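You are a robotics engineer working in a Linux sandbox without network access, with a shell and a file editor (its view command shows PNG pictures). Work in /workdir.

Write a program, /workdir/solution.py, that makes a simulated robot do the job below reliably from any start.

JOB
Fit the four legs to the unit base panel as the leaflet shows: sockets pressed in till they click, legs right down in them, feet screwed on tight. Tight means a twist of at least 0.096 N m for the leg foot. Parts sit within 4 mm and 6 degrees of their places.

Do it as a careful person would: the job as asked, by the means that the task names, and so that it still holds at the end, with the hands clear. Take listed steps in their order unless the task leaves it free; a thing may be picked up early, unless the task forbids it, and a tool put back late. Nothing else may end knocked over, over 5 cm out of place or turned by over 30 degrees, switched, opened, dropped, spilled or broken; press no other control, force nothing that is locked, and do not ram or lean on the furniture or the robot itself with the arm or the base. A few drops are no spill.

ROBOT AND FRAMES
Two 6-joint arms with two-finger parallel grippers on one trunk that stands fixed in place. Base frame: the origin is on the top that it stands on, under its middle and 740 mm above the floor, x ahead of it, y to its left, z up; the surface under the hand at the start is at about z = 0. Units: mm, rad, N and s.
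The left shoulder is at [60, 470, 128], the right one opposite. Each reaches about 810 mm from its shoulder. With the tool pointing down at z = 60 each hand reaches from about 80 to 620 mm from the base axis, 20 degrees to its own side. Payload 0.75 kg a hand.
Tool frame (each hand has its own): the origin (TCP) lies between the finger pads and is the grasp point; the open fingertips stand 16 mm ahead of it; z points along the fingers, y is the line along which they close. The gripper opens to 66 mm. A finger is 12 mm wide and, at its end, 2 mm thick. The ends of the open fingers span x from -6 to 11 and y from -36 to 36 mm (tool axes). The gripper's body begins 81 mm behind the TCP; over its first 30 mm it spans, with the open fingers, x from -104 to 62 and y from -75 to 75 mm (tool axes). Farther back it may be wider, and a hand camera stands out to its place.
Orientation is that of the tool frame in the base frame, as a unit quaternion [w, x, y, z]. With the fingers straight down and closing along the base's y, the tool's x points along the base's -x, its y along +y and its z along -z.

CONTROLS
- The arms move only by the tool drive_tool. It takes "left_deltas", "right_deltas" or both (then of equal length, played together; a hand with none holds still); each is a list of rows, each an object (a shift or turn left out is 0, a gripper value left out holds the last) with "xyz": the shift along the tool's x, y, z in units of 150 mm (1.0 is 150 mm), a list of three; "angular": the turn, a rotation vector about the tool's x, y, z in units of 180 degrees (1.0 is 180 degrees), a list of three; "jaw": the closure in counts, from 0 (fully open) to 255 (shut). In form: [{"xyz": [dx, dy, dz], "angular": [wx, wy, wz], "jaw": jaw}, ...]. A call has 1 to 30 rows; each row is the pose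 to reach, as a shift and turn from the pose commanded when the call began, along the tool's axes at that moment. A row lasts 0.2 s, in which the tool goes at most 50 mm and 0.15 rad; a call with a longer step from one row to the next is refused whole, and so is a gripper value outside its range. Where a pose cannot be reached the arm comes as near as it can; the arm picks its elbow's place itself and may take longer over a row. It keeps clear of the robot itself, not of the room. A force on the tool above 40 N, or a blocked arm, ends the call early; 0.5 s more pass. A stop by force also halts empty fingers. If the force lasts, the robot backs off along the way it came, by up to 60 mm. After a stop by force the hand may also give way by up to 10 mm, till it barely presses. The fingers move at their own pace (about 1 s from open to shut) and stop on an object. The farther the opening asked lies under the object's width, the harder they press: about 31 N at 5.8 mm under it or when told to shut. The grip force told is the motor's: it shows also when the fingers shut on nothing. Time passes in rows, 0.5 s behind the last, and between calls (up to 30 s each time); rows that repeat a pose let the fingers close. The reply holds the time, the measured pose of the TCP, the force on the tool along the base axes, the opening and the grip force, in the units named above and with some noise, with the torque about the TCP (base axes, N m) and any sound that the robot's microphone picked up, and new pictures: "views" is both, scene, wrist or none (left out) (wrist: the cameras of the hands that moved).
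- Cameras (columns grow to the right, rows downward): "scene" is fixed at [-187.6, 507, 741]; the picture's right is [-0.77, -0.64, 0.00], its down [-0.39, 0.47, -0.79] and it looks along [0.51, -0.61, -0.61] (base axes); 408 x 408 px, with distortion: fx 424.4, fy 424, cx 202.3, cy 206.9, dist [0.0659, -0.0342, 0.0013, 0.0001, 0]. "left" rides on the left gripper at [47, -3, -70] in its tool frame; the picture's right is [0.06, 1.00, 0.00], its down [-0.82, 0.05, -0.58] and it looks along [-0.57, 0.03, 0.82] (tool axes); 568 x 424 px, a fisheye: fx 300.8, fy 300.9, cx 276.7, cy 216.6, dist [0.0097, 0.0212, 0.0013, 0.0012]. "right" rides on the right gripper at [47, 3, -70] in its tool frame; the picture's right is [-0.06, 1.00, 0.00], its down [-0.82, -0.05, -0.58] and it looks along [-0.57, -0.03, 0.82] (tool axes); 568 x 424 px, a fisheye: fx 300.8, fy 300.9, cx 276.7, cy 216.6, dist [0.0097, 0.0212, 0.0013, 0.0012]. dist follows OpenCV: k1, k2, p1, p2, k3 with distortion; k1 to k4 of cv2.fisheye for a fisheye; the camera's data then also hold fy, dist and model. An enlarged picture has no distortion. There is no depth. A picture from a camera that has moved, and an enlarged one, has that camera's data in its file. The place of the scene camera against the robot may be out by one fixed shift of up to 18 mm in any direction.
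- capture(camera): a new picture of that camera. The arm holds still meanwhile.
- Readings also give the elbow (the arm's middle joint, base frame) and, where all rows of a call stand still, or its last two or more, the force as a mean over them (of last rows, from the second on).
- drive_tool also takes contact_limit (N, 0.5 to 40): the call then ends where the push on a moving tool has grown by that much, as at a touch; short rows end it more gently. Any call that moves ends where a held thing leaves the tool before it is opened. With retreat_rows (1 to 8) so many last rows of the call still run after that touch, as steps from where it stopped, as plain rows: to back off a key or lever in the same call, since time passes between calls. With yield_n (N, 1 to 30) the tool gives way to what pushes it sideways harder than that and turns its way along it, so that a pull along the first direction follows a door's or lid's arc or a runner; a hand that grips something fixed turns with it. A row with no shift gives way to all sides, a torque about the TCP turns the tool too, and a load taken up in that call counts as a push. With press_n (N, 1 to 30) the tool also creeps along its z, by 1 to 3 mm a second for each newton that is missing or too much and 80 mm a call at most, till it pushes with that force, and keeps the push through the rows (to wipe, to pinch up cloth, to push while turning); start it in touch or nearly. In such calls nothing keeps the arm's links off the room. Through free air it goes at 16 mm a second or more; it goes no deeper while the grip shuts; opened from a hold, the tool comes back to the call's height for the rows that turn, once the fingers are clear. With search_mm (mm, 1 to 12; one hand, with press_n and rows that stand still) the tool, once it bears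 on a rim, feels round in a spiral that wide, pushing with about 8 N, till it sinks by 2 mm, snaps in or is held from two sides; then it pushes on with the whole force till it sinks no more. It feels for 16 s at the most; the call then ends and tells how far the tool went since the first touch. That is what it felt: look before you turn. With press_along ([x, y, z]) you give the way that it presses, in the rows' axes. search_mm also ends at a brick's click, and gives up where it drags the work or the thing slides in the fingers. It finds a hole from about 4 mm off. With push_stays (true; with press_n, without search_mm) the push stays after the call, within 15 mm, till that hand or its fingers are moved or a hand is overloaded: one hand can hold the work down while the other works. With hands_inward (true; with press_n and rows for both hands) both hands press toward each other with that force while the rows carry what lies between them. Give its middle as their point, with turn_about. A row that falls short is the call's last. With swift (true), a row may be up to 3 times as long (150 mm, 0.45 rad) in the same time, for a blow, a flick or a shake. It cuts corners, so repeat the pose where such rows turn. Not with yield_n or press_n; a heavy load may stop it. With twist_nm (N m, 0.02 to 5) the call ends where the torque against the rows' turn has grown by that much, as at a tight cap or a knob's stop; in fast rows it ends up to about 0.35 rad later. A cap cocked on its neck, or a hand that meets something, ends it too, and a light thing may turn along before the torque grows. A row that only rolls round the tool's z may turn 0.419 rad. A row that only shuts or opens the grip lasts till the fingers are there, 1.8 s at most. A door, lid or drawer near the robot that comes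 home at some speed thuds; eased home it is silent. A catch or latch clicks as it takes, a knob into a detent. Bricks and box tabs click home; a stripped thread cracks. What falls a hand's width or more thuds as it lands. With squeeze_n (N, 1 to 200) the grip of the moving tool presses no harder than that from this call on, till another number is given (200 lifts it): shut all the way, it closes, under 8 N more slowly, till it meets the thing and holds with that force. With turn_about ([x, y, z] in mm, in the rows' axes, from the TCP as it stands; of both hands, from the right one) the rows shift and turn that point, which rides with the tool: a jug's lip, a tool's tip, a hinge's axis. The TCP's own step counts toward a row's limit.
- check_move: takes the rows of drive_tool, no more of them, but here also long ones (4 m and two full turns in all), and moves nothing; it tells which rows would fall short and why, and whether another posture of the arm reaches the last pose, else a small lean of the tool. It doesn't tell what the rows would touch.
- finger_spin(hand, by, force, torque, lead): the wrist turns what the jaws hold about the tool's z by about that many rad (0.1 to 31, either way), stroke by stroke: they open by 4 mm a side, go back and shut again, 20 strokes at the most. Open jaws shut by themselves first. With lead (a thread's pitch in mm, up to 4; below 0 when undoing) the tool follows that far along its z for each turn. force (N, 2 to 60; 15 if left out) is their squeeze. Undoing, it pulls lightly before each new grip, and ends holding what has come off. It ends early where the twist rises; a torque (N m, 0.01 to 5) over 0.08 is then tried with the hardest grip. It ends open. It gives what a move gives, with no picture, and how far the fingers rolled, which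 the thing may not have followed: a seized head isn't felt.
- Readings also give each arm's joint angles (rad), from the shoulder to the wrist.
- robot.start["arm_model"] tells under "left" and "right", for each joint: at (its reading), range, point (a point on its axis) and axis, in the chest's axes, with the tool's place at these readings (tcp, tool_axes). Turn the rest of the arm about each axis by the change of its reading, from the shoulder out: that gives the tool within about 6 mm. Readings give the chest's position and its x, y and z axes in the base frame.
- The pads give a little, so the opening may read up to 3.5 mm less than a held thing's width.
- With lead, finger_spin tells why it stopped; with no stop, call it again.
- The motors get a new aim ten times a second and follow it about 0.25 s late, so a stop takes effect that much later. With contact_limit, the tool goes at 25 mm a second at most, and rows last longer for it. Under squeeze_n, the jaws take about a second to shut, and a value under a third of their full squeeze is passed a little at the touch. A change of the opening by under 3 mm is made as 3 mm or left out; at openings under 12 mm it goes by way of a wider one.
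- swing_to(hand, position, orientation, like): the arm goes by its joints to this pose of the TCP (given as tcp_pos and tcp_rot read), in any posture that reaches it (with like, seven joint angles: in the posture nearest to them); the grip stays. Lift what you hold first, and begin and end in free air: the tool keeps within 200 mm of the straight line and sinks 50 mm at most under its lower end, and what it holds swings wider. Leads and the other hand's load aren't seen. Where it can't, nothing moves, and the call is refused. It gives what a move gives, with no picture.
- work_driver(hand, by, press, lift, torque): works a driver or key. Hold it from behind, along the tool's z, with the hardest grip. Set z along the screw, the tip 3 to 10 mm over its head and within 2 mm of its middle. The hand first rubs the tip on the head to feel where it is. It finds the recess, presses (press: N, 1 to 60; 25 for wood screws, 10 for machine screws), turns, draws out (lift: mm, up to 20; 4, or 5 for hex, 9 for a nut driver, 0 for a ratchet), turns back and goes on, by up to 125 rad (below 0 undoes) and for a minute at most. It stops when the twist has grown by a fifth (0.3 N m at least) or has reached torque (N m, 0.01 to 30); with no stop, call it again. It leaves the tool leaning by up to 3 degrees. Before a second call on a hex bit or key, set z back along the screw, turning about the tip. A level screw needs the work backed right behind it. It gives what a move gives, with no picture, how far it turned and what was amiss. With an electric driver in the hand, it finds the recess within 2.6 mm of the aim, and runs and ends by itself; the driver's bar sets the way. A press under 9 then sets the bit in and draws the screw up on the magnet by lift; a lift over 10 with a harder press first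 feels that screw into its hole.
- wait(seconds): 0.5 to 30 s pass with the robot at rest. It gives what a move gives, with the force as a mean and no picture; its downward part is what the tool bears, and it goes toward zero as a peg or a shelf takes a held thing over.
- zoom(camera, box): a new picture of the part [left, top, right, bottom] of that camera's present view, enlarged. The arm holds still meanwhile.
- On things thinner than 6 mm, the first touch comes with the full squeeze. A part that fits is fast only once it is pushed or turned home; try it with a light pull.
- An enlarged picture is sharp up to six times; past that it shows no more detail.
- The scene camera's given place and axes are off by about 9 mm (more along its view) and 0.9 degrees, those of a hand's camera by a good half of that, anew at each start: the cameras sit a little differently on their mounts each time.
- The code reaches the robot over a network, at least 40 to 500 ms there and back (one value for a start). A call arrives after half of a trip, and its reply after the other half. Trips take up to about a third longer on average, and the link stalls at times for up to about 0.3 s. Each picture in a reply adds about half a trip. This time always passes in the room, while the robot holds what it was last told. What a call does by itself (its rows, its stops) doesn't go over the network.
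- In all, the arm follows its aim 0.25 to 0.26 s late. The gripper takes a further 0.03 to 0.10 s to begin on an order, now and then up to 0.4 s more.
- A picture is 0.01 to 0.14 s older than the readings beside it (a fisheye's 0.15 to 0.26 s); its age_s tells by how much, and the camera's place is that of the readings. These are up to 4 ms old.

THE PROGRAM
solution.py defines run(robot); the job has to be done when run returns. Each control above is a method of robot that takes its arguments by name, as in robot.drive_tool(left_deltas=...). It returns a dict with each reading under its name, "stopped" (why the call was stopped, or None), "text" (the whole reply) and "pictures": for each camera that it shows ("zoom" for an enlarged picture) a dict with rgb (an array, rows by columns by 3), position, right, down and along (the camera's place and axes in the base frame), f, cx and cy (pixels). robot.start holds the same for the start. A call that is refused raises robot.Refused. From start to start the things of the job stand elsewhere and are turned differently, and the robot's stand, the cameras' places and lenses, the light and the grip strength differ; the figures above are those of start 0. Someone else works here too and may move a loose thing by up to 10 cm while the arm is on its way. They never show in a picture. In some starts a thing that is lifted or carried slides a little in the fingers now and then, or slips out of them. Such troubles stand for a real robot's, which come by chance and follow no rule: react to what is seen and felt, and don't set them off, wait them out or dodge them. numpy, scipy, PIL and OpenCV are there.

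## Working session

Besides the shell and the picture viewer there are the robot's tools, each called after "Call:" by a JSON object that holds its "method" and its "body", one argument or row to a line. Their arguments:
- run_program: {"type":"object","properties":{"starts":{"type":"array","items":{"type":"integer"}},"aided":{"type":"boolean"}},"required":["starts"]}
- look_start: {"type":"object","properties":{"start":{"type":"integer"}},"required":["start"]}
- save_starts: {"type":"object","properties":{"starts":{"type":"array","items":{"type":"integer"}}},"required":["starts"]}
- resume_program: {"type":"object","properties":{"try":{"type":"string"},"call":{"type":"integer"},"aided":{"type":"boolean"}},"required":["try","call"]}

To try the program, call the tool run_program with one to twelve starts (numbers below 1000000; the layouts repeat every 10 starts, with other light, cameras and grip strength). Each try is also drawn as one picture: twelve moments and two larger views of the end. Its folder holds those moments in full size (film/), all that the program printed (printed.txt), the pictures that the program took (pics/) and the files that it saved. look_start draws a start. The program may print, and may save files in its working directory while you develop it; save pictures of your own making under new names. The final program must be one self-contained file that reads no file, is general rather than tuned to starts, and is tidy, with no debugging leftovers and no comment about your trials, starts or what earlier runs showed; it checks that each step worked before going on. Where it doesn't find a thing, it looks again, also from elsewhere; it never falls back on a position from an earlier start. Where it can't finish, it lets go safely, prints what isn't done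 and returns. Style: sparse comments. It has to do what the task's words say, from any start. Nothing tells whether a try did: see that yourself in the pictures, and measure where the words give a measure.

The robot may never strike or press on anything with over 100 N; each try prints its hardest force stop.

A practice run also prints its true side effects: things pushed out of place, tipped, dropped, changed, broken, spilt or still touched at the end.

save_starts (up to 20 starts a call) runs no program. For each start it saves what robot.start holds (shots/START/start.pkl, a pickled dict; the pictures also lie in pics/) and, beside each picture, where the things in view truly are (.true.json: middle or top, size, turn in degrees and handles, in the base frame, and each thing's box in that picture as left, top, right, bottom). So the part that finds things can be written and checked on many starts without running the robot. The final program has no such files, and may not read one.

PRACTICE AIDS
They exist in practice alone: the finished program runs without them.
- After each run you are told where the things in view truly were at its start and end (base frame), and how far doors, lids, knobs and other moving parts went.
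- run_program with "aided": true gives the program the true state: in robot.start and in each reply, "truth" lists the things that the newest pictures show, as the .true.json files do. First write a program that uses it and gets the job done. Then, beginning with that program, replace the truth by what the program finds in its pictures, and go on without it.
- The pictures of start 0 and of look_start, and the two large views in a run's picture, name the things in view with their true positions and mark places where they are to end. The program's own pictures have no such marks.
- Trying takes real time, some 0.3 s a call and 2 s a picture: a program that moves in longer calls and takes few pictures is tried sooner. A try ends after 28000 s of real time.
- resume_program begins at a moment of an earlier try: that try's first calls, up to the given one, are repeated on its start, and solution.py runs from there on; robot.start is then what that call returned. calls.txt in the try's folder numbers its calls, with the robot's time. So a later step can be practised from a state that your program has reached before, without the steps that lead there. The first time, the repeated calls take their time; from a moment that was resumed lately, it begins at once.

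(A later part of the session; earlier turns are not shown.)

```bash
cd /workdir; ls; ls dev src runs; wc -l src/*.py dev/*.py; cat dev/build.sh; cat src/00*.py src/10_geom.py src/20_shapes.py
```

```text
__pycache__
dev
pics
runs
shots
solution.py
src
start0
v
dev:
an1.py
an2.py
an3.py
an4.py
an5.py
an6.py
an7.py
an8.py
an9.py
b1.py
b2.py
b3.py
b4.py
b5.py
b6.py
base.py
build.sh
cal.py
cal0.pkl
exp1.py
exp2.py
exp3.py
exp4.py
exp5.py
exp6.py
exp7.py
exph.py
lib.py
pics.py
rec.py
sv.py

runs:
002_start0
003_start0
004_start0
005_start1
005_start6
006_start1
007_start0
008_start0
009_start0
010_start0
011_start2
011_start3
011_start6
011_start7
012_start10
012_start11
012_start14
012_start15
012_start18
012_start19

src:
10_geom.py
20_shapes.py
30_vision.py
35_room.py
40_arm.py
   98 src/10_geom.py
  102 src/20_shapes.py
  194 src/30_vision.py
   55 src/35_room.py
  283 src/40_arm.py
   22 dev/an1.py
   12 dev/an2.py
   51 dev/an3.py
   40 dev/an4.py
   29 dev/an5.py
   29 dev/an6.py
   20 dev/an7.py
   42 dev/an8.py
   13 dev/an9.py
    8 dev/b1.py
   14 dev/b2.py
   37 dev/b3.py
   15 dev/b4.py
   23 dev/b5.py
   20 dev/b6.py
   71 dev/base.py
   80 dev/cal.py
   49 dev/exp1.py
   24 dev/exp2.py
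   39 dev/exp3.py
   17 dev/exp4.py
   36 dev/exp5.py
   30 dev/exp6.py
   39 dev/exp7.py
   24 dev/exph.py
   23 dev/lib.py
   11 dev/pics.py
   18 dev/rec.py
   31 dev/sv.py
 1599 total
#!/bin/bash
# usage: build.sh [extra files]
cd /workdir; cat src/[0-8]*.py > solution.py; for f in "$@"; do cat dev/$f >> solution.py; done; python3 -m py_compile solution.py
"""Fits four sockets, legs and feet to the unit base panel. Units: mm, rad, N."""
import itertools
import math

import cv2
import numpy as np
from scipy.optimize import least_squares
from scipy.spatial.transform import Rotation

X, Y, Z = np.eye(3)
DEG = math.pi / 180


class Trouble(Exception):
    pass


# ---------------------------------------------------------------- geometry

def unit(v):
    v = np.asarray(v, float)
    return v / (np.linalg.norm(v, axis=-1, keepdims=True) + 1e-12)


def norm(v):
    return float(np.linalg.norm(v))


def angle(a, b):
    return math.atan2(norm(np.cross(a, b)), float(np.dot(a, b)))


def rot(v):
    return cv2.Rodrigues(np.array(v, float).reshape(3, 1))[0]


def rotvec(R):
    return Rotation.from_matrix(R).as_rotvec()


def pose(R=np.eye(3), p=(0, 0, 0)):
    T = np.eye(4)
    T[:3, :3], T[:3, 3] = R, p
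    return T


def inv(T):
    return pose(T[:3, :3].T, -T[:3, :3].T @ T[:3, 3])


def apply(T, P):
    return np.asarray(P, float) @ T[:3, :3].T + T[:3, 3]


def shifted(T, d):
    return pose(T[:3, :3], T[:3, 3] + d)


def turned(T, w, about):
    R = rot(w)
    return pose(R @ T[:3, :3], about + R @ (T[:3, 3] - about))


def exp6(x):
    return pose(rot(x[3:6]), x[:3])


def log6(T):
    return np.r_[T[:3, 3], rotvec(T[:3, :3])]


def gap6(goal, T):
    return np.r_[goal[:3, 3] - T[:3, 3], rotvec(goal[:3, :3] @ T[:3, :3].T)]


def swing(a, b):
    """Smallest rotation vector that takes direction a to direction b."""
    return unit(np.cross(a, b)) * angle(a, b)


def frame(z, y, p=(0, 0, 0)):
    z = unit(z)
    x = unit(np.cross(y, z))
    return pose(np.c_[x, np.cross(z, x), z], p)


def level(yaw):
    return np.array([math.cos(yaw), math.sin(yaw), 0.0])


def ring(n):
    a = np.arange(n) * 2 * math.pi / n
    return np.c_[np.cos(a), np.sin(a), np.zeros(n)]


def line(a, b, n):
    return np.linspace(np.asarray(a, float), np.asarray(b, float), n)


# ---------------------------------------------------------------- shapes

class Shape:
    """A part as a stack of cylinders (radius, from z, to z); z is up once fitted."""

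    def __init__(self, name, stack, grip_z, grip_width):
        self.name, self.stack = name, np.array(stack, float)
        self.grip_z, self.grip_width = grip_z, grip_width
        self.low, self.high = self.stack[:, 1].min(), self.stack[:, 2].max()
        self.middle = Z * (self.low + self.high) / 2
        self.rims = np.array([np.vstack([ring(20) * r + Z * a, ring(20) * r + Z * b]) for r, a, b in stack])

    def hit(self, eye, P):
        d = P - eye
        dz = np.where(abs(d[:, 2]) < 1e-6, 1e-6, d[:, 2])
        nearest = -(d[:, :2] @ eye[:2]) / (np.sum(d[:, :2] ** 2, 1) + 1e-9)
        hit = np.zeros(len(P), bool)
        for r, a, b in self.stack:
            ta, tb = (a - eye[2]) / dz, (b - eye[2]) / dz
            t = np.clip(nearest, np.minimum(ta, tb), np.maximum(ta, tb))
            hit |= (t > 0) & (np.linalg.norm(eye[:2] + t[:, None] * d[:, :2], axis=1) < r)
        return hit

    def distance(self, P):
        rho = np.hypot(P[..., 0], P[..., 1])
        return np.min([np.hypot(np.maximum(rho - r, 0), np.maximum(np.maximum(a - P[..., 2], P[..., 2] - b), 0))
                       + np.minimum(np.maximum(rho - r, np.maximum(a - P[..., 2], P[..., 2] - b)), 0)
                       for r, a, b in self.stack], 0)

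    def outline(self, eye):
        """Silhouette points seen from eye, with their outward directions."""
        u = ring(90)
        P, D = [], []
        away, heading = math.hypot(eye[0], eye[1]), math.atan2(eye[1], eye[0])
        for r, a, b in self.stack:
            P += [u * r + Z * a, u * r + Z * b]
            D += [np.cross(Z, u)] * 2
            n = int((b - a) / 2.5)
            if away > r and n > 1:
                for side in (-1, 1):
                    p = r * level(heading + side * math.acos(r / away))
                    P.append(line(p + Z * (a + 1), p + Z * (b - 1), n))
                    D.append(np.tile(Z, (n, 1)))
        P, D = np.vstack(P), np.vstack(D)
        N = unit(np.cross(D, P - eye))
        front, back = self.hit(eye, P + 0.12 * N), self.hit(eye, P - 0.12 * N)
        keep = front != back
        return P[keep], (N * np.where(back, 1, -1)[:, None])[keep]


SOCKET = Shape('socket', [(7, -12, 0), (27.9, 0, 4.8), (21.45, 4.8, 32)], 26, 43)
LEG = Shape('leg', [(15.5, 0, 1.5), (16.75, 1.5, 78), (16.4, 78, 93.2), (14.2, 93.2, 96)], 76, 34)
FOOT = Shape('foot', [(21, 0, 31), (27.8, 31, 40), (26.5, 40, 41)], 36, 56)

# The panel's frame lies in the middle of its upper face.
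PANEL_HALF, PANEL_THICK, HOLE_RADIUS = np.array([132.0, 190.0, 0.0]), 18.0, 7.15
HOLES = np.array([(a * 80.0, b * 140.0, 0.0) for a in (-1, 1) for b in (-1, 1)])


def panel_outline(eye, holes=HOLES):
    P, D, N = [], [], []
    for out in (X, -X, Y, -Y):
        mid, along = out * PANEL_HALF, np.cross(Z, out)
        # The long sides are white like the face, so a side in view ends at its lower edge.
        if out[0] and (eye - mid) @ out > 0:
            mid = mid - Z * PANEL_THICK
        half = abs(along @ PANEL_HALF) - 3
        P.append(line(mid - along * half, mid + along * half, int(half / 2)))
        D.append(np.tile(along, (len(P[-1]), 1)))
        N.append(np.tile(out, (len(P[-1]), 1)))
    for hole in holes:
        P.append(hole + ring(24) * HOLE_RADIUS)
        D.append(np.cross(Z, ring(24)))
        N.append(-ring(24))
    P, D, N = np.vstack(P), np.vstack(D), np.vstack(N)
    across = unit(np.cross(D, P - eye))
    return P, across * np.sign(np.sum(across * N, 1))[:, None]


# Corners of a finger in the tool frame, y counted from its pad.
TIP_NEAR, TIP_FAR, TIP_BACK = np.array([(8.5, 0.1, 16), (-1.6, 0, 15.8), (8.5, 1.1, 16)])
EDGE_NEAR, EDGE_FAR = np.array([(4.0, 8.6, -20), (-7.0, 1.9, -20)])
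FINGER = np.array([TIP_NEAR, TIP_FAR, TIP_BACK, TIP_FAR + 1.5 * Y, TIP_FAR + 4.2 * EDGE_FAR,
                   TIP_BACK + 3 * EDGE_NEAR, TIP_NEAR + 3 * EDGE_NEAR * (1, 0.1, 1), (-25, 36, -68)])
KNUCKLE = np.array([(x, y, z) for x, z in ((18, -30), (27, -42), (31, -55), (31, -66), (-25, -66)) for y in (2, 45)])


def both_fingers(P, opening):
    return [(P + Y * opening / 2) * (1, side, 1) for side in (-1, 1)]


def finger_outline(eye, opening):
    P, N = [], []
    for a, b in ((TIP_NEAR, TIP_FAR), (TIP_BACK, TIP_BACK + EDGE_NEAR), (TIP_FAR, TIP_FAR + 1.5 * EDGE_FAR)):
        for points in both_fingers(line(a, b, 24)[2:-2], opening):
            n = unit(np.cross(points[-1] - points[0], points - eye))
            inside = np.array([0, np.sign(points[0, 1]) * (opening / 2 + 3), 6])
            P.append(points)
            N.append(n * np.sign(np.sum(n * (points - inside), 1))[:, None])
    return np.vstack(P), np.vstack(N)
cat: 'src/00*.py': No such file or directory
```

```bash
cd /workdir; cat src/30_vision.py src/35_room.py
```

```text
# ---------------------------------------------------------------- pictures

def sample(img, p):
    flat = np.asarray(p, np.float32).reshape(-1, 2)
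    rows = np.pad(flat, ((0, -len(flat) % 512), (0, 0))).reshape(-1, 512, 2)
    out = cv2.remap(img, rows, None, cv2.INTER_LINEAR, borderMode=cv2.BORDER_REPLICATE)
    return out.reshape(-1)[:len(flat)].reshape(np.shape(p)[:-1])


def picture_pose(pic):
    axes = np.array([pic['right'], pic['down'], pic['along']], float).T
    return pose(Rotation.from_matrix(axes).as_matrix(), pic['position'])


class View:
    def __init__(self, pic, T, q=None):
        self.T, self.q = T, q
        self.focal, self.centre = np.array([pic['f'], pic.get('fy', pic['f'])]), np.array([pic['cx'], pic['cy']])
        self.model, self.dist = pic.get('model'), pic.get('dist')
        self.rgb = cv2.GaussianBlur(pic['rgb'].astype(np.float32), (0, 0), 0.8)
        self.size = np.array(self.rgb.shape[1::-1])
        self.red = np.ascontiguousarray(self.rgb[..., 0])
        self.hidden = np.zeros(self.red.shape, np.uint8)

    def pix(self, P):
        x, y, z = P[..., 0], P[..., 1], P[..., 2]
        k = self.dist
        if self.model == 'fisheye':
            r = np.hypot(x, y) + 1e-9
            t = np.minimum(np.arctan2(r, z), 1.5)
            s = t * t
            g = t * (1 + s * (k[0] + s * (k[1] + s * (k[2] + s * k[3])))) / r
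        else:
            g = 1 / np.maximum(z, 1.0)
            if self.model == 'radial':
                s = np.minimum((x * x + y * y) * g * g, 1.5)
                g = g * (1 + s * (k[0] + s * k[1]))
        return np.stack([x * g, y * g], -1) * self.focal + self.centre

    def project(self, P):
        return self.pix((P - self.T[:3, 3]) @ self.T[:3, :3])

    def paint(self, mask, P, value=1):
        """Fills the silhouette of the convex body with corners P."""
        if self.model == 'fisheye' and len(P) <= 12:
            for trio in itertools.combinations(P, 3):
                edge = np.vstack([line(a, b, 8) for a, b in zip(trio, trio[1:] + trio[:1])])
                cv2.fillPoly(mask, [np.round(self.project(edge)).astype(np.int32)], value)
        else:
            hull = cv2.convexHull(np.round(np.clip(self.project(P), -8000, 8000) * 4).astype(np.int32))
            cv2.fillConvexPoly(mask, hull, value, shift=2)

    def hide_fingers(self, tool, opening):
        for P in both_fingers(FINGER, opening) + both_fingers(KNUCKLE, opening):
            self.paint(self.hidden, apply(tool, P))
        grow = 2 * int(self.focal[0] / 100) + 1
        self.hidden = cv2.dilate(self.hidden, np.ones((grow, grow), np.uint8))

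    def sees(self, p, hidden=None):
        inside = np.all((p > 2) & (p < self.size - 3), -1)
        return inside & (sample(self.hidden if hidden is None else hidden, p) == 0)

    def whiteness(self, wood):
        return self.rgb[..., 2] - self.red * np.float32(wood[2] / wood[0])

    def wood(self):
        """The table's colour: that of the warm, bright pixels."""
        c = self.rgb[::4, ::4].reshape(-1, 3)
        c = c[c[:, 0] > 0.55 * np.percentile(c[:, 0], 90)]
        warmth = np.log((c[:, 0] + 4) / (c[:, 2] + 4))
        return np.median(c[warmth > np.percentile(warmth, 95) - 0.25], 0)


def find_edges(view, img, hidden, P, N, reach):
    """For outline points P (base frame), the nearest place where img rises along N."""
    p = view.project(P)
    n = view.project(P + 0.1 * N) - p
    scale = np.linalg.norm(n, axis=1) * 10
    n = unit(n)
    span = np.maximum(reach * scale, 1.5)
    s = np.arange(-math.ceil(min(span.max(), 60)) - 2, math.ceil(min(span.max(), 60)) + 2.1, 0.5)
    profile = sample(img, p[:, None] + s[:, None] * n[:, None])
    rise, s = profile[:, 4:] - profile[:, :-4], s[2:-2]
    peak = np.zeros(rise.shape, bool)
    peak[:, 1:-1] = (rise[:, 1:-1] >= rise[:, :-2]) & (rise[:, 1:-1] > rise[:, 2:])
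    merit = np.where(peak & (abs(s) <= span[:, None]), rise * (1 - 0.5 * (s / span[:, None]) ** 2), 0)
    i, k = np.arange(len(p)), np.clip(merit.argmax(1), 1, len(s) - 2)
    a, b, c = rise[i, k - 1], rise[i, k], rise[i, k + 1]
    q = p + n * (s[k] + 0.25 * (a - c) / np.minimum(a - 2 * b + c, -1e-3))[:, None]
    seen = view.sees(p, hidden) & view.sees(q, hidden)
    return q, n, scale, seen, seen & (merit[i, k] > 3) & (b > 5)


class Fit:
    """Moves a body from the pose T0 until its outline lies on the edges of the pictures.

    looks: (view, image that is brighter outside the body, mask of what is hidden).
    slack: how far the pose may be off, along and about the axes of T0.
    """

    def __init__(self, outline, looks, T0, slack, reaches, start=None):
        prior = np.diag(1 / np.asarray(slack, float) ** 2)
        T = T0 if start is None else start
        self.info, self.count, self.support = prior * 0, 0, 0.0
        for reach in reaches:
            found, total = [], 0
            for view, img, hidden in looks:
                P, N = outline(apply(inv(T), view.T[:3, 3]))
                q, n, scale, seen, ok = find_edges(view, img, hidden, apply(T, P), N @ T[:3, :3].T, reach)
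                found.append((view, P[ok], q[ok], n[ok], scale[ok]))
                total += seen.sum()
            scale = np.concatenate([f[4] for f in found])
            if len(scale) < 8:
                self.count, self.support = 0, 0.0
                break
            for _ in range(4):
                miss, J = map(np.concatenate, zip(*[self.linearise(T, *f) for f in found]))
                noise = np.maximum(reach / 6, np.hypot(0.12, 0.25 / scale))
                weight = 0.25 / (noise ** 2 + miss ** 2) ** 2 * noise ** 2
                self.info = (J.T * weight) @ J
                step = np.linalg.solve(self.info + prior, J.T @ (weight * miss) - prior @ log6(inv(T0) @ T))
                T = T @ exp6(step)
            self.count = int(np.sum(abs(miss) < np.maximum(0.5, 0.8 / scale)))
            self.support = self.count / max(total, 1)
        self.T, self.cov = T, np.linalg.inv(self.info + prior)

    @staticmethod
    def linearise(T, view, P, q, n, scale):
        W = apply(T, P)
        p = view.project(W)
        G = np.stack([np.sum((view.project(W + 0.1 * T[:3, i]) - p) * n, 1) for i in range(3)], 1) * 10 / scale[:, None]
        return np.sum((q - p) * n, 1) / scale, np.c_[G, np.cross(P, G)]


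class Grid:
    """The table seen from above."""

    def __init__(self, x, y, step):
        self.step = step
        self.points = np.stack(np.meshgrid(np.arange(*x, step), np.arange(*y, step), [0.0], indexing='ij'), -1)[:, :, 0]

    def gather(self, view, img, z):
        p = view.project(self.points + Z * z)
        return sample(img, p), view.sees(p)

    def white(self, views, z):
        """+1 where the views show white at height z, -1 where they show wood."""
        total, count = 0, 0
        for view in views:
            wood = view.wood()
            white = np.clip((view.whiteness(wood) / wood[0] - 0.13) / 0.06, -1, 1) * (view.red > 0.4 * wood[0])
            value, seen = self.gather(view, white.astype(np.float32), z)
            total, count = total + value * seen, count + seen
        return np.float32(total / np.maximum(count, 1))

    def match(self, img, pattern, size, yaws, allowed=True):
        """Best place and turn for pattern(x, y), and its score from -1 to 1."""
        a = np.arange(-(size // self.step), size // self.step + 1) * self.step
        x, y = np.meshgrid(a, a, indexing='ij')
        best = (-1, None)
        for yaw in yaws:
            c, s = math.cos(yaw), math.sin(yaw)
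            kernel = np.float32(pattern(c * x + s * y, c * y - s * x))
            score = cv2.filter2D(img, -1, kernel / abs(kernel).sum(), borderType=cv2.BORDER_CONSTANT) * allowed
            i = np.unravel_index(score.argmax(), score.shape)
            if score[i] > best[0]:
                best = (float(score[i]), pose(rot(Z * yaw), self.points[i]))
        return best


def panel_pattern(x, y):
    outside = np.maximum(abs(x) - PANEL_HALF[0], abs(y) - PANEL_HALF[1])
    return np.where(outside < 0, np.where(outside > -24, 1.0, 0.15), -1.5 * (outside < 20))


def search_panel(views):
    grid = Grid((0, 720), (-520, 340), 4.0)
    score, T = grid.match(grid.white(views, PANEL_THICK), panel_pattern, 260, np.arange(-90, 90, 3) * DEG)
    return shifted(T, Z * PANEL_THICK) if score > 0.3 else None


def fit_panel(views, T, off, holes=HOLES):
    looks = [(v, v.red * 0.6 - v.rgb[..., 2], v.hidden) for v in views]
    reaches = [r for r in (16, 10, 6, 4, 2, 1) if r <= off]
    return Fit(lambda eye: panel_outline(eye, holes), looks, T, off * np.array([1, 1, 0.7, 0.003, 0.003, 0.003]), reaches)


def refind_panel(views, T, off, holes=HOLES):
    (x, y), yaw = T[:2, 3], log6(T)[5]
    grid = Grid((x - off - 220, x + off + 220), (y - off - 220, y + off + 220), 4.0)
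    score, found = grid.match(grid.white(views, PANEL_THICK), panel_pattern, 260, yaw + np.arange(-12, 13, 3) * DEG,
                              np.linalg.norm(grid.points - T[:3, 3], axis=-1) < off)
    return fit_panel(views, shifted(found, Z * PANEL_THICK), 20, holes) if score > 0.2 else None

# ---------------------------------------------------------------- the room

LEAFLET_HALF, LEAFLET_DEPTH, LEAFLET_HEIGHT = 210.0, 195.0, 265.0
# The hand as balls (x, y, z, radius) in the tool frame; for the fingers y is counted from the pad.
FINGER_BALLS = np.array([(x, y, z, r) for x in (-1, 7) for y, z, r in ((1, 14, 2), (2, 7, 3), (3, 0, 4), (4, -10, 5), (6, -22, 7))]
                        + [(4, 13, -37, 15), (4, 23, -56, 24)])
BODY_BALLS = np.array([(x, y, z, 20) for x in np.linspace(-84, 42, 5) for y in np.linspace(-55, 55, 4) for z in (-101, -128)]
                      + [(47, 0, -80, 22), (0, 0, -160, 55), (0, 0, -205, 55)])


def hand_balls(opening):
    fingers = FINGER_BALLS + (0, opening / 2, 0, 0)
    return np.vstack([fingers, fingers * (1, -1, 1, 1), BODY_BALLS])


def box_distance(P, low, high):
    out = np.maximum(low - P, P - high)
    return np.linalg.norm(np.maximum(out, 0), axis=-1) + np.minimum(out.max(-1), 0)


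class Part:
    def __init__(self, shape, T):
        self.shape, self.T = shape, T
        self.hole, self.done, self.failures = None, False, 0

    @property
    def middle(self):
        return apply(self.T, self.shape.middle)


class Room:
    def __init__(self):
        self.panel, self.leaflet, self.parts = None, None, []
        self.unknown = True

    def distance(self, P, skip=()):
        d = [P[..., 2] - 150 * self.unknown, np.hypot(P[..., 0] - 20, P[..., 1]) - 60]
        if self.panel is not None:
            d.append(box_distance(apply(inv(self.panel), P), -PANEL_HALF - Z * 100, PANEL_HALF))
        if self.leaflet is not None:
            Q = apply(inv(self.leaflet), P)
            box = box_distance(Q, np.array([0, -LEAFLET_HALF, -99]), np.array([LEAFLET_DEPTH, LEAFLET_HALF, LEAFLET_HEIGHT]))
            d.append(np.maximum(box, Q @ unit([-1, 0, 0.6])))
        low, high = P.reshape(-1, 3).min(0) - 130, P.reshape(-1, 3).max(0) + 130
        for part in self.parts:
            if part not in skip and np.all((part.middle > low) & (part.middle < high)):
                d.append(part.shape.distance(apply(inv(part.T), P)))
        return np.min(d, 0)

    def clearance(self, poses, balls, skip=()):
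        """For each tool pose, the least gap between the balls and anything else."""
        poses = np.array(poses)
        P = balls[:, :3] @ poses[:, :3, :3].transpose(0, 2, 1) + poses[:, None, :3, 3]
        return (self.distance(P, skip) - balls[:, 3]).min(1)
```

```bash
cd /workdir; cat src/40_arm.py
```

```text
# ---------------------------------------------------------------- one arm

OPEN = 66.0
# Reading minus command of each joint while it rises and while it falls.
LAG = np.array([(-3, 3), (1, 33), (-4, 14), (-4, 4), (-5, 8), (-5, 5)]) * 1e-3
STIFFNESS = np.array([43, 265, 227, 10, 37, 10]) * 1e3


def stations(A, B, step=45.0, turn=0.14):
    d = gap6(B, A)
    n = max(1, math.ceil(norm(d[:3]) / step), math.ceil(norm(d[3:]) / turn))
    return [pose(rot(d[3:] * k / n) @ A[:3, :3], A[:3, 3] + d[:3] * k / n) for k in range(1, n + 1)]


class Arm:
    def __init__(self, robot, side):
        self.robot, self.side = robot, side
        start, model = robot.start, robot.start['arm_model'][side]
        chest = pose(np.array(start['chest axes'], float).T, start['chest position'])
        self.live = [i for i, axis in enumerate(model['axis']) if norm(axis) > 0.5]
        self.at, self.limits = np.array(model['at'])[self.live], np.array(model['range'])[self.live]
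        self.axes = unit(np.array(model['axis'])[self.live] @ chest[:3, :3].T)
        self.points = apply(chest, np.array(model['point'])[self.live])
        self.home = chest @ pose(Rotation.from_matrix(np.array(model['tool_axes']).T).as_matrix(), model['tcp'])
        self.shoulder = self.points[1]
        self.hand_length = norm(self.home[:3, 3] - self.points[4])
        upper, fore = self.points[2] - self.points[1], self.points[4] - self.points[2]
        self.upper, self.fore = norm(upper), norm(fore)
        self.crook = self.at[2] - angle(upper, fore)
        self.signs = np.sign([self.axes[0, 2], 1, 1, self.axes[3] @ fore, 1, self.axes[5] @ self.home[:3, 2]])
        self.errors, self.lag = np.zeros(15), LAG.copy()
        self.take(start)
        self.mount = inv(self.read) @ picture_pose(start['pictures'][side])
        self.sent, self.anchored = self.q.copy(), False

    # Kinematics

    def chain(self, q):
        T, axes, points = np.eye(4), [], []
        for axis, point, turn in zip(self.axes, self.points, q - self.at):
            axes.append(T[:3, :3] @ axis)
            points.append(apply(T, point))
            R = rot(axis * turn)
            T = T @ pose(R, point - R @ point)
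        T, axes = T @ self.home, np.array(axes)
        return T, np.vstack([np.cross(axes, T[:3, 3] - points).T, axes.T])

    def true(self, q, errors=None):
        """Tool pose with the joints' offsets, their sag and the hand's offset allowed for."""
        e = self.errors if errors is None else errors
        lever = self.chain(q)[1][2] / 400
        T, J = self.chain(q + e[:6] + lever * (0, e[6], e[7], 0, e[8], 0))
        return T @ exp6(e[9:]), J

    def solve(self, T, q, model):
        for _ in range(25):
            F, J = model(q)
            miss = gap6(T, F)
            if norm(miss[:3]) < 0.02 and norm(miss[3:]) < 1e-4:
                return q
            weights = np.array([1, 1, 1, 200, 200, 200])
            J = J * weights[:, None]
            step = np.linalg.solve(J.T @ J + np.eye(6), J.T @ (miss * weights))
            q = q + step * min(1, 0.5 / abs(step).max())
        return None

    def heading(self, p):
        return math.atan2(p[1] - self.shoulder[1], p[0] - self.shoulder[0])

    def wrist(self, T):
        return T[:3, 3] - T[:3, 2] * self.hand_length

    def stretch(self, T):
        return norm(self.wrist(T) - self.shoulder) / (self.upper + self.fore)

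    def rough(self, T):
        """Joint angles for a pose without the arm's errors, or None near a limit or a singular posture."""
        out, swivel = self.wrist(T) - self.shoulder, self.heading(self.wrist(T))
        if not 0.3 < self.stretch(T) < 0.995:
            return None
        bend = math.acos((out @ out - self.upper ** 2 - self.fore ** 2) / (2 * self.upper * self.fore))
        lean = angle(out, Z) - math.atan2(self.fore * math.sin(bend), self.upper + self.fore * math.cos(bend))
        R = rot(-Y * (lean + bend)) @ rot(-Z * swivel) @ T[:3, :3]
        return self.allowed(self.signs * (swivel, lean - self.crook, bend + self.crook, math.atan2(R[1, 2], R[0, 2]),
                                          angle(R[:, 2], Z), math.atan2(R[2, 1], -R[2, 0])))

    def allowed(self, q):
        inside = q is not None and np.all(q > self.limits[:, 0] + 0.06) and np.all(q < self.limits[:, 1] - 0.06)
        return q if inside and q[4] > 0.2 and abs(q[3]) < 1.9 and q[2] > self.crook + 0.25 else None

    def joints(self, T, seed=None):
        seed = self.rough(T) if seed is None else seed
        return None if seed is None else self.allowed(self.solve(T, seed, self.true))

    def aim(self, p, tilt=0.0, roll=0.0):
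        """Tool pose at p that points down, leaning away from the shoulder by tilt."""
        R = rot(Z * self.heading(p)) @ rot(Y * (math.pi - tilt)) @ rot(Z * roll)
        return pose(R, p)

    def trace(self, poses, q=None):
        q, path = self.q if q is None else q, []
        for T in poses:
            before, q = q, self.joints(T, q)
            if q is None or abs(q - before).max() > 0.5:
                return None
            path.append(q)
        return path

    def between(self, corners):
        """Joint angles in short steps along straight lines through the corners."""
        path = []
        for a, b in zip(corners, corners[1:]):
            speed = self.chain((a + b) / 2)[1] @ (b - a)
            n = max(1, norm(speed[:3]) / 32, norm(speed[3:]) / 0.11, abs(b - a).max() / 0.12)
            path += list(line(a, b, math.ceil(n) + 1)[1:])
        return path

    # Commands

    def take(self, reply):
        self.reply = reply
        w, x, y, z = reply[self.side + '_tcp_rot']
        self.read = pose(Rotation.from_quat([x, y, z, w]).as_matrix(), reply[self.side + '_tcp_pos'])
        q = np.array(reply[self.side + '_joint angles'])[self.live]
        exact = self.solve(self.read, q, self.chain)
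        self.q = q if exact is None else exact
        self.T = self.true(self.q)[0]
        self.width = reply[self.side + '_width']

    def send(self, path, jaw=None, **options):
        """Plays joint aims as rows; tells whether they ran to their end."""
        base = self.chain(self.sent)[0]
        poses = [base]
        for q in path:
            poses += stations(poses[-1], self.chain(q)[0])
        for i in range(0, len(poses) - 1, 30):
            steps = [log6(inv(poses[i]) @ T) for T in poses[i + 1:i + 31]]
            rows = [{'xyz': (d[:3] / 150).tolist(), 'angular': (d[3:] / math.pi).tolist()} for d in steps]
            if jaw is not None:
                rows[0]['jaw'] = int(round(255 * (1 - np.clip(jaw / OPEN, 0, 1))))
            self.take(self.robot.drive_tool(**{self.side + '_deltas': rows}, **options))
            if self.reply['stopped'] or 'out of reach' in self.reply['text']:
                self.sent, self.anchored = self.q.copy(), False
                return False
        self.sent = path[-1]
        return True

    def lead(self, path):
        """Joint aims that run ahead of path by each joint's friction."""
        aims, last, ahead = [], self.q, self.q - self.sent
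        for q in path:
            moving = abs(q - last) > 4e-4
            ahead = np.where(moving, np.where(q > last, self.lag[:, 0], self.lag[:, 1]), ahead)
            last = np.where(moving, q, last)
            aims.append(q - ahead)
        return aims

    def follow(self, path, jaw=None, **options):
        before = ([self.q] + path)[-2]
        if not self.send(self.lead(path), jaw, **options):
            return False
        lag, way = self.q - self.sent, (path[-1] < before).astype(int)
        for j in np.flatnonzero(abs(path[-1] - before) > 0.015):
            known = self.lag[j, way[j]]
            self.lag[j, way[j]] += np.clip(0.3 * (lag[j] - known), -0.003, 0.003)
        return True

    def anchor(self):
        """Makes the commanded pose known again; only in free air."""
        if not self.anchored:
            x, y, z, w = Rotation.from_matrix(self.read[:3, :3]).as_quat()
            self.sent = self.q.copy()
            self.take(self.robot.swing_to(hand=self.side, position=self.read[:3, 3].tolist(), orientation=[w, x, y, z],
                                          like=self.reply[self.side + '_joint angles']))
            self.anchored = True

    def move(self, poses, jaw=None, **options):
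        path = self.trace(poses)
        if path is None:
            raise Trouble(f'the {self.side} arm cannot take that path')
        return self.follow(path, jaw, **options)

    def nudge(self, T, point, strict=False):
        """Adds to the joints' aims what is missing to T, sparing the joints that would have to turn back."""
        J = self.true(self.q)[1]
        J[:3] += np.cross(J[3:].T, self.T[:3, :3] @ point).T
        miss = np.r_[apply(T, point) - apply(self.T, point), gap6(T, self.T)[3:]]
        step = np.linalg.solve(J, miss if strict else np.r_[0, 0, miss[2], 0, 0, 0])
        free = 0.5 * abs(step) + (0.01, 0, 0, 0, 0, 0) + 1e-4
        weights = 1 / np.array([0.1, 0.1, 1.5, 0.02, 0.02, 0.05])
        A = J * free * weights[:, None]
        step += free * np.linalg.solve(A.T @ A + np.eye(6), A.T @ ((miss - J @ step) * weights))
        return self.send([self.sent + step])

    def ease(self, T, point, way=Z):
        """Comes to T along a straight line, on which the joints' friction stays the same."""
        self.move(stations(self.T, shifted(T, way * 56), 15) + [shifted(T, way * h) for h in (44, 34)])
        for h in (25, 17, 11, 6, 3, 0):
            self.nudge(shifted(T, way * h), point, h > 15)
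        self.ahead = self.sent - self.q
        return apply(T, point) - apply(self.T, point)

    def push(self, force, sink=0.0, rows=1):
        """Bears down with force (a vector), ready to go on by sink mm."""
        J = self.true(self.q)[1]
        aim = self.q + self.ahead + J[:3].T @ force / STIFFNESS + np.linalg.solve(J, np.r_[unit(force) * sink, 0, 0, 0])
        return self.send(list(line(self.sent, aim, rows + 1)[1:]))

    def grip(self, opening, **options):
        self.send([self.sent], opening, **options)

    def look(self, around=None):
        """A picture of the hand's camera, enlarged to the points around if given."""
        T = self.T @ self.mount
        if around is None:
            pic = self.robot.capture(camera=self.side)['pictures'][self.side]
        else:
            wide = View(self.robot.start['pictures'][self.side], T)
            p = np.clip(wide.project(around), 0, wide.size)
            half = np.clip(np.ptp(p, axis=0).max() / 2 + 8, 55, wide.size.min() / 2)
            middle = np.clip((p.min(0) + p.max(0)) / 2, half, wide.size - half)
            box = np.r_[middle - half, middle + half].round().astype(int).tolist()
            pic = self.robot.zoom(camera=self.side, box=box)['pictures']['zoom']
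        view = View(pic, T, self.q)
        view.hide_fingers(self.T, self.width)
        return view

    # Calibration

    def find_fingers(self):
        """Sets the camera's place on the hand from how it sees the open fingers."""
        view = self.look(apply(self.T, [(x, y, z) for x in (-18, 18) for y in (-48, 48) for z in (16, -5)]))
        looks = [(view, view.red, np.zeros_like(view.hidden))]
        fit = max((Fit(lambda eye: finger_outline(eye, self.width), looks, self.T, [6, 6, 8, .006, .006, .006],
                       (8, 5, 3, 1.5, 0.8), self.T @ pose(p=(x, y, z)))
                   for x in (-6, 6) for y in (-4, 4) for z in (-8, 8)), key=lambda f: f.count)
        if fit.support < 0.8:
            return False
        self.mount = inv(fit.T) @ view.T
        return True

    def calibrate(self, views, panel):
        """Fits the arm's errors, all but the swivel's, to views of the panel; gives the panel's pose in this arm's terms."""
        slack = np.r_[np.array([0, 0.7, 0.7, 2, 2, 3, 0.4, 0.4, 0.4]) * DEG, 1, 1, 1.5, np.array([1, 1, 1]) * DEG]
        play = np.diag(np.r_[1, 1, 1, np.full(3, 0.15 * DEG)] ** 2)
        x = np.zeros(18)

        def placed(x):
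            return panel @ exp6(np.r_[x[15:17] * 100, 0, 0, 0, x[17] * 0.3])

        def misses(x):
            return np.concatenate([W @ log6(inv(self.true(q, x[:15] * slack)[0] @ seen) @ placed(x))
                                   for q, seen, W in sights] + [x])

        for rough in (True, False):
            sights = []
            for view in views:
                fit = refind_panel([view], placed(x), 70) if rough else fit_panel([view], placed(x), 6)
                if fit and fit.support > 0.8 and fit.count > 120:
                    sights.append((view.q, inv(self.true(view.q)[0]) @ fit.T, np.linalg.cholesky(np.linalg.inv(fit.cov + play)).T))
            if len(sights) < 4:
                return None
            x = least_squares(misses, x, loss='soft_l1', f_scale=2, max_nfev=15).x
            self.correct(x[:15] * slack, views)
        return placed(x)

    def correct(self, errors, views):
        self.errors = errors
        self.T = self.true(self.q)[0]
        for view in views:
            view.T = self.true(view.q)[0] @ self.mount


def align(arms, panels, views):
    """Sets the swivels' errors so that both arms see the panel in one place, and gives that."""
    def seen(x):
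        return [turned(T, Z * turn, arm.shoulder) for arm, T, turn in zip(arms, panels, x)]

    x = least_squares(lambda x: np.r_[gap6(*seen(x)) * (1, 1, 1, 0, 0, 300), x * 20], [0, 0]).x
    for arm, turn, own in zip(arms, x, views):
        arm.correct(arm.errors + np.eye(15)[0] * turn * arm.signs[0], own)
    return seen(x)[0]
```

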